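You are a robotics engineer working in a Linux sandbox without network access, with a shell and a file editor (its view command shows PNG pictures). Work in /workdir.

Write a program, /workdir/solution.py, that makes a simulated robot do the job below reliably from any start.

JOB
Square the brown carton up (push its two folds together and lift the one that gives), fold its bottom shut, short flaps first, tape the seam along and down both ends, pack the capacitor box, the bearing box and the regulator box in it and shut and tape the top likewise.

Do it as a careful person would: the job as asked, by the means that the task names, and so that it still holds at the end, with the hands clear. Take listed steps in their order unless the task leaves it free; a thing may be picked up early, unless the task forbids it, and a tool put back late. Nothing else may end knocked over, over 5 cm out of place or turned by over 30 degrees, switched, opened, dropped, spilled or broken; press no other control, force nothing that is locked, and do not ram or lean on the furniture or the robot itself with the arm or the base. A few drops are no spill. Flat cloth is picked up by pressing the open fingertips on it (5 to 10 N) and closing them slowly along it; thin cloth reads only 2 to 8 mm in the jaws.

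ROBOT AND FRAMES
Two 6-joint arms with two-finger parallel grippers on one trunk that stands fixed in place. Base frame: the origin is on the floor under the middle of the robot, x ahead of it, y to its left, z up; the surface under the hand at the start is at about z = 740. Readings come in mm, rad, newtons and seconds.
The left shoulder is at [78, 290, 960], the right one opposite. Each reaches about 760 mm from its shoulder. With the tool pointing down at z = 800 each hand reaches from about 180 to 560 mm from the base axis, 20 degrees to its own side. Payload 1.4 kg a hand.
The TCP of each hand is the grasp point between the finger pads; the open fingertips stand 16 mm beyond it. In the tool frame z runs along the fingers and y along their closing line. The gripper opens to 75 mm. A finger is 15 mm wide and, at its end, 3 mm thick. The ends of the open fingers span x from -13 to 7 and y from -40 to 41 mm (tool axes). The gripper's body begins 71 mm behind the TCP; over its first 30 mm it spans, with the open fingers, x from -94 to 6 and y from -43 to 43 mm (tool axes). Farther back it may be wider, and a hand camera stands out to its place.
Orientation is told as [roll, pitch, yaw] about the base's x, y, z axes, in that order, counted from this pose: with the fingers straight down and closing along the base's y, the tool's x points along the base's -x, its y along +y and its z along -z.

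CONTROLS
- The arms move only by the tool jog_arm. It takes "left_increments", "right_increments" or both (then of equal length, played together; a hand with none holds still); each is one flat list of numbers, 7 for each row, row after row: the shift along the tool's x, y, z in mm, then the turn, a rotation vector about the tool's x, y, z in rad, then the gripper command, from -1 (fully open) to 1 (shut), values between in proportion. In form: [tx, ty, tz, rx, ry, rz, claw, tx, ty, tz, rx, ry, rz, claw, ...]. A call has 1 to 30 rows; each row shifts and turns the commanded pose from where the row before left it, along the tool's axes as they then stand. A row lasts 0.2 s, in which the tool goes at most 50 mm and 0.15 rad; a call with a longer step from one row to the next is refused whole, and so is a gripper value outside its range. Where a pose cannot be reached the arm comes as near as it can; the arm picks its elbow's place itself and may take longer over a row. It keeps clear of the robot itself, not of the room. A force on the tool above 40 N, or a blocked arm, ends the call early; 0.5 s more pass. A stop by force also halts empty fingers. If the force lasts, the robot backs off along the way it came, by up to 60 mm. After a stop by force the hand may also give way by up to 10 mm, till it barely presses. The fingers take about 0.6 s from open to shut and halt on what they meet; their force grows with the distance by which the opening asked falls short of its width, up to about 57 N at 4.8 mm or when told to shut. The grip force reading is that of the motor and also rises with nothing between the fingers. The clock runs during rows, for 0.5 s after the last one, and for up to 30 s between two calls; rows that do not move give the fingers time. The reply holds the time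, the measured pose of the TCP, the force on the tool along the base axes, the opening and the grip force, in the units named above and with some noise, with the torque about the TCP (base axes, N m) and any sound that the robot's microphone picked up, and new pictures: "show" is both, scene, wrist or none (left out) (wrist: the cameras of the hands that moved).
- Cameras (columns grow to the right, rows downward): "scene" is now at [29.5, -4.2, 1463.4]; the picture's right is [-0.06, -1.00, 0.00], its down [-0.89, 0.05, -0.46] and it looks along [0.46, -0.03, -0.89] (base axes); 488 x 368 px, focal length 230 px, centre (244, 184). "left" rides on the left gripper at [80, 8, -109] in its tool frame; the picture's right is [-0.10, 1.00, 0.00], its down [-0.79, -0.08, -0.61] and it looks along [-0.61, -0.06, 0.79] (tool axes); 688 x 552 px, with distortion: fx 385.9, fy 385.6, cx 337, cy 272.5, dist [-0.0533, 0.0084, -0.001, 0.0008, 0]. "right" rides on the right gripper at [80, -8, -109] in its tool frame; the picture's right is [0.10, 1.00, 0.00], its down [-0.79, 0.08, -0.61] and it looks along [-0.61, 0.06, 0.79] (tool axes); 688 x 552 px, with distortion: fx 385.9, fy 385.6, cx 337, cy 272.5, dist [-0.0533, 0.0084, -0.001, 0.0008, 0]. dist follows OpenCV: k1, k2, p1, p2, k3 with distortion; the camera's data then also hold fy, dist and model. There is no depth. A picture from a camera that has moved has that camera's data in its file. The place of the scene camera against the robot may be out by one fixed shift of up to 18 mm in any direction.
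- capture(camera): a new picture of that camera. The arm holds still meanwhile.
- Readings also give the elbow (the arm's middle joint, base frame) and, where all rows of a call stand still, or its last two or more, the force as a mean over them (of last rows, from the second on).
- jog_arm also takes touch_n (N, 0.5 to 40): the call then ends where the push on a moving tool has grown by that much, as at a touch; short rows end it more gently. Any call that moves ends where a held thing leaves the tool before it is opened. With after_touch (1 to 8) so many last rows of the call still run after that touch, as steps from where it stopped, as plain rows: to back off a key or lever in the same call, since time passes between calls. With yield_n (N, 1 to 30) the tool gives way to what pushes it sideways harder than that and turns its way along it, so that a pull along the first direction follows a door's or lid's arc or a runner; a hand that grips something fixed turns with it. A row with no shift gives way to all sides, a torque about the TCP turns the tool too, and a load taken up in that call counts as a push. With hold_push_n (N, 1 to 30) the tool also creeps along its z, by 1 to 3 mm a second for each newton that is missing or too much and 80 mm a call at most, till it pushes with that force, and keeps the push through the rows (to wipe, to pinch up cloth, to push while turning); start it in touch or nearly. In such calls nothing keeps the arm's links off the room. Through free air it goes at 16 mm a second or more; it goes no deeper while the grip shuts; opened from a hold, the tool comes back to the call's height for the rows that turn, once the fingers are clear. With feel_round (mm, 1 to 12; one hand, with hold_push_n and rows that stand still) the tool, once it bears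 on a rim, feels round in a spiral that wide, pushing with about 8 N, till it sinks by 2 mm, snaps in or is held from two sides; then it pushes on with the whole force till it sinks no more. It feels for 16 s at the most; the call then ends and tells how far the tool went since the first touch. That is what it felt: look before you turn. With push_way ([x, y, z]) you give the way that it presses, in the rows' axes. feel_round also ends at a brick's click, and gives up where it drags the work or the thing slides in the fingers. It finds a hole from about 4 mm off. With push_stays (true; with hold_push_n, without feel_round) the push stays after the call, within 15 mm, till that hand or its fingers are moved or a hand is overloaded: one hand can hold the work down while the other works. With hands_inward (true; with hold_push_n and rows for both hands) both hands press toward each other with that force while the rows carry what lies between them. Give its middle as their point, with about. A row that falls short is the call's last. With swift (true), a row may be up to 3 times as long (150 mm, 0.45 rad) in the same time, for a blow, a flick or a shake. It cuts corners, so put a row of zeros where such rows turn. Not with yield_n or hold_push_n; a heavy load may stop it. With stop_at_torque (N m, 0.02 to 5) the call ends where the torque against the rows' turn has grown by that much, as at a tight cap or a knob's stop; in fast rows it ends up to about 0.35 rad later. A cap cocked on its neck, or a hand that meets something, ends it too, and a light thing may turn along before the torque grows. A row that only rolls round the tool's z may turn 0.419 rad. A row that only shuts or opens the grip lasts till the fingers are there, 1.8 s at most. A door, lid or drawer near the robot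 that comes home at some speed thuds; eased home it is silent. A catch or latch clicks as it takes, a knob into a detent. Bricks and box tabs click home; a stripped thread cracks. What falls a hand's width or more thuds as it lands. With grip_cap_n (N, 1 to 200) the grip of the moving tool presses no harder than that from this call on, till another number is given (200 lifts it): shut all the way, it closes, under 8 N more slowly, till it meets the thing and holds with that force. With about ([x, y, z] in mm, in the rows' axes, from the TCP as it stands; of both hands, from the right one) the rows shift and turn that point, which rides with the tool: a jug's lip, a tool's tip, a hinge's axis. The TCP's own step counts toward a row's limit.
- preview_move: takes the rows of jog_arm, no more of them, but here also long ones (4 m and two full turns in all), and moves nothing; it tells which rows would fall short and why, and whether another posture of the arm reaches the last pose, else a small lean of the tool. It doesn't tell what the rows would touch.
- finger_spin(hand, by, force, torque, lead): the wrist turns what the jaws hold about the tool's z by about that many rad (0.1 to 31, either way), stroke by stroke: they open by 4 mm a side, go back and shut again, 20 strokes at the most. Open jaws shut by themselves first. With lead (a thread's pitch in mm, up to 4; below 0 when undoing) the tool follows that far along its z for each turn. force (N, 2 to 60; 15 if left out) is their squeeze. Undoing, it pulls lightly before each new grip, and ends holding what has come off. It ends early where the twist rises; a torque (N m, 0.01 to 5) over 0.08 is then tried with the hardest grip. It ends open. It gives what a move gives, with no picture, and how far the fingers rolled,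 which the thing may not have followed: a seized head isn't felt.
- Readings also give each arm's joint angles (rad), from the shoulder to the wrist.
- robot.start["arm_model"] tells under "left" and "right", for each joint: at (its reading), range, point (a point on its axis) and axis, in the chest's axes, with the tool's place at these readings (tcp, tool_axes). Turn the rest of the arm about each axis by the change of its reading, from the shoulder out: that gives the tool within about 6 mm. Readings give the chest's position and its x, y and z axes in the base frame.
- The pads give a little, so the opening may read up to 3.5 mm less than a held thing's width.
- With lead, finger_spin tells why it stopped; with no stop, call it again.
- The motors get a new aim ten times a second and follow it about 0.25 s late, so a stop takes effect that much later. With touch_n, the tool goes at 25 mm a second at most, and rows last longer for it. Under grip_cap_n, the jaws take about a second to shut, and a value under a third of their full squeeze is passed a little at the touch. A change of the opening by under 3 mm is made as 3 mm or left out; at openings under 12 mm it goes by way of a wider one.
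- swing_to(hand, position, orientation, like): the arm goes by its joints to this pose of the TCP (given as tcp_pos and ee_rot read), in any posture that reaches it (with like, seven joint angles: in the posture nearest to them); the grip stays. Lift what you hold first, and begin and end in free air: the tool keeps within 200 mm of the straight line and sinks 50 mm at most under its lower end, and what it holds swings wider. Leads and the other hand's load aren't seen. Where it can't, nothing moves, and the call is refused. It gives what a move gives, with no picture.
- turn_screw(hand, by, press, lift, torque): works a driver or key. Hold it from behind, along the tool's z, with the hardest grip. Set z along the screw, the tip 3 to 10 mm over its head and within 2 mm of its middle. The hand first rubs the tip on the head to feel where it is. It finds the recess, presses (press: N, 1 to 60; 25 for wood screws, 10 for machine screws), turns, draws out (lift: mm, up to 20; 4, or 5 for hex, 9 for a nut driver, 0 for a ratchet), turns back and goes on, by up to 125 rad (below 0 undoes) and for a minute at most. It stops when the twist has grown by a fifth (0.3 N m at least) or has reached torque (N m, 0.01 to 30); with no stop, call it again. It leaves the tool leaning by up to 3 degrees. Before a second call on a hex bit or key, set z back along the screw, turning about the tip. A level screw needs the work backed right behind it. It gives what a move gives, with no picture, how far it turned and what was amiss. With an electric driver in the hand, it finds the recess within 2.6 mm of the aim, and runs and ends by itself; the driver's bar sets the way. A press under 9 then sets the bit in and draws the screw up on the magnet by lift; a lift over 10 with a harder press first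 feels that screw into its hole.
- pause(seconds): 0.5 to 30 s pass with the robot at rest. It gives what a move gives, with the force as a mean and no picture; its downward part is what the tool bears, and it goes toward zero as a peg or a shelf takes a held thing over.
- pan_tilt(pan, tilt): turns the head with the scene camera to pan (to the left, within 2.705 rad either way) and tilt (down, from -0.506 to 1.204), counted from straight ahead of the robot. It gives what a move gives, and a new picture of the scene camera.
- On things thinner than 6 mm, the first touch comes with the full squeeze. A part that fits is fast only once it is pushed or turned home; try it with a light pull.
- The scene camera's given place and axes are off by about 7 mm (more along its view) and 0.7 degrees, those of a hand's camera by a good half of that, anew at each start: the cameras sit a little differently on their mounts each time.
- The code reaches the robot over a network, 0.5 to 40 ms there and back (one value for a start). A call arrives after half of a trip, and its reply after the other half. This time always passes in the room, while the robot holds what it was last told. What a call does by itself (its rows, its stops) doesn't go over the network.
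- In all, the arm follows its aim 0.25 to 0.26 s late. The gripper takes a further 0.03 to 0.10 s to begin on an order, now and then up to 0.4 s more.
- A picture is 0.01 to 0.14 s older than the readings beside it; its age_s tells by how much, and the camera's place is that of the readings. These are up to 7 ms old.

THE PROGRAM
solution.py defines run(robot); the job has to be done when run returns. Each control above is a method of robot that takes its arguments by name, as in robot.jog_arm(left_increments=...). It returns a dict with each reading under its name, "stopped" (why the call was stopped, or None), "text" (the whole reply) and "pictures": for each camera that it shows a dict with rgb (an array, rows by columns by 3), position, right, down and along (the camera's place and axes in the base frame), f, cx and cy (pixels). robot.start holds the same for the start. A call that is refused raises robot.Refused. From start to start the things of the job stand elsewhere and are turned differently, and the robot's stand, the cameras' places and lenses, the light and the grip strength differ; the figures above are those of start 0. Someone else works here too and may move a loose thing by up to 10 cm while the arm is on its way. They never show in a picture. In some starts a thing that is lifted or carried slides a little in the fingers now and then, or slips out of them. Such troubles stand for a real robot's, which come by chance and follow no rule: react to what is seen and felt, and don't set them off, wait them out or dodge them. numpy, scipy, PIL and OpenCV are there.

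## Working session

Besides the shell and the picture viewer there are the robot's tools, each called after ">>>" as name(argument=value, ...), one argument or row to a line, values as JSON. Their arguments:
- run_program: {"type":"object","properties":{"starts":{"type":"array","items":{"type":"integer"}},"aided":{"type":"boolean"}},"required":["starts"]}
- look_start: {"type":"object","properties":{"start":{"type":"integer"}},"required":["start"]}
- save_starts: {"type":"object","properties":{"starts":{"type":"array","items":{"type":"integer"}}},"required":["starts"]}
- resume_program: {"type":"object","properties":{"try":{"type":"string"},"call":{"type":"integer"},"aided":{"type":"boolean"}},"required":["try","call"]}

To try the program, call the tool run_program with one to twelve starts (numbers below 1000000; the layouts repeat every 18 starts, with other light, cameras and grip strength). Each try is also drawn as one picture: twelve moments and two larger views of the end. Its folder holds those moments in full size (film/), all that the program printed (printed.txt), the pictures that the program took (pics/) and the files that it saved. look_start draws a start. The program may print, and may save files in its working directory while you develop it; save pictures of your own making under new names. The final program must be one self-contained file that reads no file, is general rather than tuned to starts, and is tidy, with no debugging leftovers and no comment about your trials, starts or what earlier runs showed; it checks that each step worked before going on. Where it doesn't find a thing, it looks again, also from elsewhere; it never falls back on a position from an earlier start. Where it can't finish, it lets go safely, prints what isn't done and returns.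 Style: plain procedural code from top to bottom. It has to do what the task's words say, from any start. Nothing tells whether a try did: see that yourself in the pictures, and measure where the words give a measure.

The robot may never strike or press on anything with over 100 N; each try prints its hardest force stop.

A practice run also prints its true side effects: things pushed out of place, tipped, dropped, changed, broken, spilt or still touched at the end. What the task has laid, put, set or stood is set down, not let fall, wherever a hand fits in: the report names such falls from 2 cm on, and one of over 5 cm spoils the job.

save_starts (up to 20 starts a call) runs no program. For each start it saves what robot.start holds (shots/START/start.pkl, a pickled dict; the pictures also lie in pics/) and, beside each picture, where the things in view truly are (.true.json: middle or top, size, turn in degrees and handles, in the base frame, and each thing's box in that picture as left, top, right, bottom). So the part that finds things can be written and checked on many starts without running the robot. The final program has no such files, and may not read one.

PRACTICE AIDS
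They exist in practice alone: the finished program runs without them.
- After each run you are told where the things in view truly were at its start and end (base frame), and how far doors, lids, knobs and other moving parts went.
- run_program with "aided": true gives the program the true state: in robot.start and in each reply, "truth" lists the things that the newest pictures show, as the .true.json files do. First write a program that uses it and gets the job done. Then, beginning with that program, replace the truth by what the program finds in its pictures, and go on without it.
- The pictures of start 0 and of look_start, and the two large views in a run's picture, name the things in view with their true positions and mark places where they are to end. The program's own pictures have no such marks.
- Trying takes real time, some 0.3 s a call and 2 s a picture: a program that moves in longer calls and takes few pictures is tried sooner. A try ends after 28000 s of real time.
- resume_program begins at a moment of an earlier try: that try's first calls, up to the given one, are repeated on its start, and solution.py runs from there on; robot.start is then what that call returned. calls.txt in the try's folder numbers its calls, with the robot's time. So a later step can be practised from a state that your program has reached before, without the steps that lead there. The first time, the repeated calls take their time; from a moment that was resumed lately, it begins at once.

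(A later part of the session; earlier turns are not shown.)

View /workdir/pics/s.png

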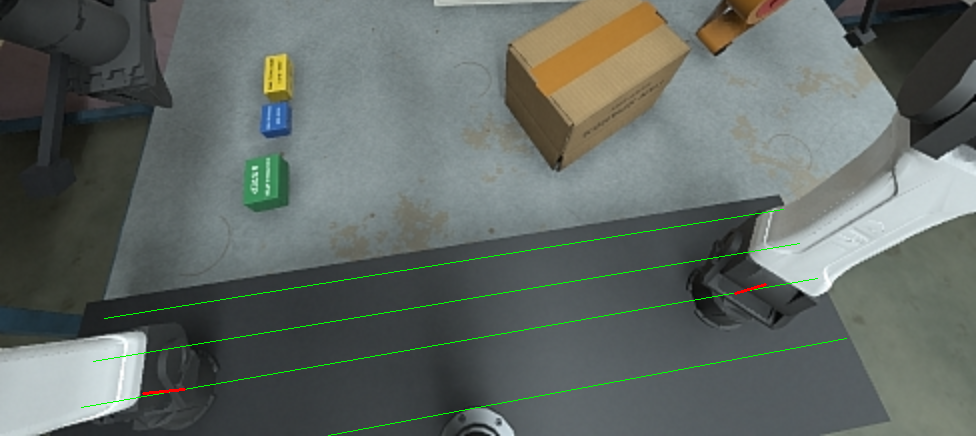

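```bash
cd /workdir; ls; ls src
```

```text
__pycache__
dev
kin0.py
l
pics
runs
shots
solution.py
src
start0
tab.py
a_base.py
b_truth.py
c_job.py
devwrap.py
dry.py
mk
rel
sub
tr
util.py
```

```bash
cd /workdir/src; cat a_base.py
```

```text
"""Squares up a flat carton, shuts and tapes its bottom, packs three boxes and shuts and tapes its top.

Lengths are in mm, forces in N, moments in N m. A hand's pose is (fingertip position, tool axes).
"""
import itertools
import re

import cv2
import numpy as np
from scipy.optimize import least_squares
from scipy.spatial.transform import Rotation

X, Y, Z = np.eye(3)
rad = np.radians
TABLE = 740.0

SIDE = {"left": 1.0, "right": -1.0}
DOWN = np.diag([-1.0, 1.0, -1.0])
AHEAD = np.array([[0.0, 0, 1], [0, 1, 0], [-1, 0, 0]])
TIP = 16 * Z
JOINT_LOW = np.array([-2.583, -1.535, 0.035, -1.535, 0.035, -2.059])
JOINT_HIGH = np.array([3.019, 2.059, 3.054, 1.535, 3.106, 2.059])
JOINT_STIFFNESS = np.array([80.0, 80, 80, 10, 10, 10])

LENGTH, WIDTH, HEIGHT, FLAP, BOARD = 220.0, 150.0, 100.6, 76.8, 3.5
BOXES = {"capacitor box": (75, 36, 36), "regulator box": (70, 50, 45), "bearing box": (50, 40, 28)}
BOX_GRIP = 10
STOCK_EDGE = 262.0
HOLD_BACK, PUSH_RADIUS = 45.0, 62.0
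TAPE_PLACE, TAPE_YAW = np.array([392.0, -240.0, TABLE]), rad(-64)
PACK_YAW = rad(-72)

GUN_HALF, GUN_WEIGHT = 29.0, 5.5
GUN_REST = np.array([385, -540, TABLE + GUN_HALF]), rad(30)
ROLLER, GUN_BALANCE = np.array([141.5, -50.5, 0]), np.array([10.0, -10, -3])
GUN_GRASP = np.array([-42.0, -17, -20]), Rotation.from_euler("xy", (180, -20), degrees=True).as_matrix()

state = {}


# ---------------------------------------------------------------- geometry

def vec(*values):
    return np.array(values, float)


def unit(v):
    return v / np.linalg.norm(v)


def turn(rotation_vector):
    return cv2.Rodrigues(np.asarray(rotation_vector, float))[0]


def turn_between(a, b):
    return Rotation.from_matrix(a.T @ b).as_rotvec()


def blend(a, b, degrees):
    """Direction a, turned toward the direction b that is square to it."""
    return a * np.cos(rad(degrees)) + b * np.sin(rad(degrees))


def axes(z, x):
    z = unit(z)
    x = unit(x - z * (z @ x))
    return np.column_stack([x, np.cross(z, x), z])


def shifted(pose, shift):
    return pose[0] + shift, pose[1]


def wrapped(angle, period=2 * np.pi):
    return (angle + period / 2) % period - period / 2


# ---------------------------------------------------------------- the arms

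def arm_chain(hand, q):
    """Place and axes of each link from the shoulder out, and last those of the fingertip."""
    side = SIDE[hand]
    turns = (-side * q[0] * Z, q[1] * Y, (q[2] - np.pi / 2) * Y, q[3] * Y,
             side * (q[4] - np.pi / 2) * Z, -side * q[5] * X)
    links = ((20, 0, 0), (0, 0, 264), (245, 0, 60), (74, 0, 0), (0, 0, 0), (182.3, 0, -44))
    p, R, chain = vec(60, 300 * side, 960), np.eye(3), []
    for joint, link in zip(turns, links):
        R = R @ turn(joint)
        chain.append((p, R))
        p = p + R @ link
    return chain + [(p, R @ AHEAD)]


def solve_arm(hand, pose):
    """Joint angles for a pose, and how far they are inside their ranges (below 0: out of reach)."""
    side = SIDE[hand]
    wrist = pose[0] - pose[1] @ (44, 0, 182.3) - (60, 300 * side, 960)
    azimuth = np.arctan2(wrist[1], wrist[0])
    M = turn(-azimuth * Z) @ pose[1] @ AHEAD.T
    yaw = np.arcsin(np.clip(M[1, 0], -1, 1))
    pitch = np.arctan2(-M[2, 0], M[0, 0])
    roll = np.arctan2(-M[1, 2], M[1, 1])
    out = np.hypot(wrist[0], wrist[1]) - 20 - 74 * np.cos(pitch)
    up = wrist[2] + 74 * np.sin(pitch)
    upper, fore, span = 264.0, np.hypot(245, 60), np.hypot(out, up)
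    bend = np.arccos(np.clip((span ** 2 - upper ** 2 - fore ** 2) / (2 * upper * fore), -1, 1))
    shoulder = np.arctan2(out, up) - np.arctan2(fore * np.sin(bend), upper + fore * np.cos(bend))
    elbow = bend + np.arctan2(60, 245)
    q = vec(-side * azimuth, shoulder, elbow, pitch - shoulder - elbow + np.pi / 2,
            np.pi / 2 + side * yaw, -side * roll)
    return q, min((q - JOINT_LOW).min(), (JOINT_HIGH - q).min(), (upper + fore - span) / 100)


def reachable(hand, pose, margin=0.08):
    return solve_arm(hand, pose)[1] > margin


def leaned_into_reach(hand, pose):
    """The pose with the tool leaned outward, or inward, as little as brings it within reach."""
    across = unit(np.cross(pose[0] - (60, 300 * SIDE[hand], 0), Z))
    for degrees in sorted(range(-60, 61, 2), key=abs):
        leaned = pose[0], turn(rad(degrees) * across) @ pose[1]
        if reachable(hand, leaned, 0.12):
            return leaned
    raise RuntimeError(f"the {hand} hand cannot reach {pose[0].round()}")


def loaded(hand, pose, force, at=None, moment=(0, 0, 0)):
    """The aim at which the soft joints hold the pose while exerting a force and a moment."""
    q = solve_arm(hand, pose)[0]
    at = pose[0] if at is None else at
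    side = SIDE[hand]
    torques = [(R @ axis) @ (np.cross(at - p, force) / 1000 + moment)
               for (p, R), axis in zip(arm_chain(hand, q), (-side * Z, Y, Y, Y, side * Z, -side * X))]
    return arm_chain(hand, q + torques / JOINT_STIFFNESS)[-1]


def hand_spheres(hand, pose, opening):
    """Rows of x, y, z and radius that fill the fingers, the gripper's body and its camera."""
    y = 8 * SIDE[hand]
    parts = [np.linspace((-44, 0, -182, 31), (-44, 0, -121, 31), 3),
             np.linspace((0, y, -131, 7), (75, y, -131, 7), 7), [(86, y, -133, 17)]]
    parts += [np.linspace((-79, row, -102, 16), (-9, row, -102, 16), 4) for row in (-28, 0, 28)]
    for finger, t in itertools.product((-1, 1), np.linspace(0, 1, 9)):
        r = 2 + 11 * t
        rest = finger * (opening / 2 + r), -2 - 75 * t, r
        parts.append(np.linspace((7 - r - 15 * t, *rest), (r - 13 - 65 * t, *rest), 4))
    spheres = np.vstack(parts)
    return np.c_[pose[0] + spheres[:, :3] @ pose[1].T, spheres[:, 3]]


def arm_spheres(hand, q, opening):
    _, (shoulder, _), (elbow, fore), (pitch, link), (wrist, _), _, pose = arm_chain(hand, q)
    knee = elbow + fore @ (50, 0, 58)
    links = ((shoulder, elbow, 42, 7), (elbow, knee, 50, 3), (knee, pitch, 38, 7),
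             (pitch, wrist, 33, 3), (wrist, wrist + 60 * link[:, 2], 33, 3))
    return np.vstack([np.linspace((*a, r), (*b, r), n) for a, b, r, n in links]
                     + [hand_spheres(hand, pose, opening)])


def gap_between(some, others):
    return (np.linalg.norm(some[:, None, :3] - others[:, :3], axis=2) - some[:, None, 3] - others[:, 3]).min()


# ---------------------------------------------------------------- moving

def ask(control, **arguments):
    reply = getattr(state["robot"], control)(**arguments)
    state["reading"].update({name: value for name, value in reply.items() if name != "pictures"})
    return reply


def pose_of(hand):
    reading = state["reading"]
    R = Rotation.from_euler("xyz", reading[hand + "_ee_rot"]).as_matrix() @ DOWN
    return reading[hand + "_tcp_pos"] + R @ TIP, R


def gap_of(hand):
    return state["reading"][hand + "_finger_gap"]



def cut_into_rows(paths, step, spin):
    """For each hand the pose at the end of each row; the hands pass their n-th poses together."""
    rows = {hand: [state["aim"][hand]] for hand in paths}
    for i in range(max(map(len, paths.values()))):
        legs = {}
        for hand, path in paths.items():
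            (p, R), goal = rows[hand][-1], path[min(i, len(path) - 1)]
            legs[hand] = p, R, goal[0] - p, turn_between(R, goal[1])
        count = 1 + int(max(max(np.linalg.norm(way) / step, np.linalg.norm(twist) / spin)
                            for _, _, way, twist in legs.values()))
        for hand, (p, R, way, twist) in legs.items():
            rows[hand] += [(p + way * t, R @ turn(twist * t)) for t in np.arange(1, count + 1) / count]
    return {hand: poses[1:] for hand, poses in rows.items()}


def increments(hand, poses):
    numbers = []
    for (p, R), (to, Q) in zip([state["aim"][hand]] + poses, poses):
        numbers += [*R.T @ (to - Q @ TIP - p + R @ TIP), *turn_between(R, Q), 1 - state["opening"][hand] / 37.5]
    return [float(number) for number in numbers]


def move(paths, step=45.0, spin=0.145, opening=None, **options):
    """Takes each named hand through its list of poses. Returns what was heard on the way."""
    if opening is not None:
        state["opening"].update(dict.fromkeys(paths, opening))
        state["holding"] -= set(paths)
    rows = cut_into_rows(paths, step, spin)
    heard = ""
    while any(rows.values()):
        reply = ask("jog_arm", **{hand + "_increments": increments(hand, rows[hand][:30]) for hand in rows}, **options)
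        heard += " ".join(line for line in reply["text"].split("\n") if "heard" in line)
        trouble = reply["stopped"] or ("out of reach" if "out of reach" in reply["text"] else None)
        for hand in rows:
            state["aim"][hand] = pose_of(hand) if trouble else rows[hand][:30][-1]
        require(not trouble or "left the tool" in trouble, f"a move was stopped ({trouble})")
        lost = {hand for hand in state["holding"] if gap_of(hand) < 1}
        state["holding"] -= lost
        require(not lost, "what was held slipped out of the fingers")
        done = int(re.search(r"row (\d+)", trouble)[1]) - 1 if trouble else 30
        rows = {hand: poses[done:] for hand, poses in rows.items()}
    return heard


def route(hand, *goals):
    """Poses through free air from the present aim by way of the goals, with all joints turning evenly."""
    path, q = [], solve_arm(hand, state["aim"][hand])[0]
    for goal in goals:
        end, margin = solve_arm(hand, goal)
        if margin < 0:
            raise RuntimeError(f"the {hand} hand cannot reach {goal[0].round()}")
        probe = [arm_chain(hand, angles)[-1] for angles in np.linspace(q, end, 9)]
        count = 1 + int(8 * max(max(np.linalg.norm(b[0] - a[0]) / 43, np.linalg.norm(turn_between(a[1], b[1])) / 0.139)
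                                for a, b in zip(probe, probe[1:])))
        path += [arm_chain(hand, angles)[-1] for angles in np.linspace(q, end, count + 1)[1:]]
        q = end
    return path


def settle(hand, pose, tolerance=2.5):
    """Makes up for the joints' friction until the hand reads the pose."""
    for _ in range(2):
        error = pose[0] - pose_of(hand)[0]
        if tolerance < np.linalg.norm(error) < 20:
            move({hand: [shifted(state["aim"][hand], error)]})


def grip(hand, opening, **options):
    move({hand: [state["aim"][hand]]}, opening=opening, **options)
    return gap_of(hand)


def take_hold(hand, thing, width, force=200):
    require(abs(grip(hand, 0, grip_cap_n=force) - width) < min(0.75 * width, 6), f"the {thing} was missed")
    state["holding"].add(hand)


def aside(hand):
    """A pose beside the work, out of the head camera's way."""
    side = SIDE[hand]
    return vec(330, 330 * side - 30, 1000), turn(rad(10) * (side - 1) * Z) @ turn(-0.3 * Y) @ DOWN


def step_aside(*hands):
    move({hand: route(hand, aside(hand)) for hand in hands})


def require(condition, failure):
    if not condition:
        raise RuntimeError(failure)
```

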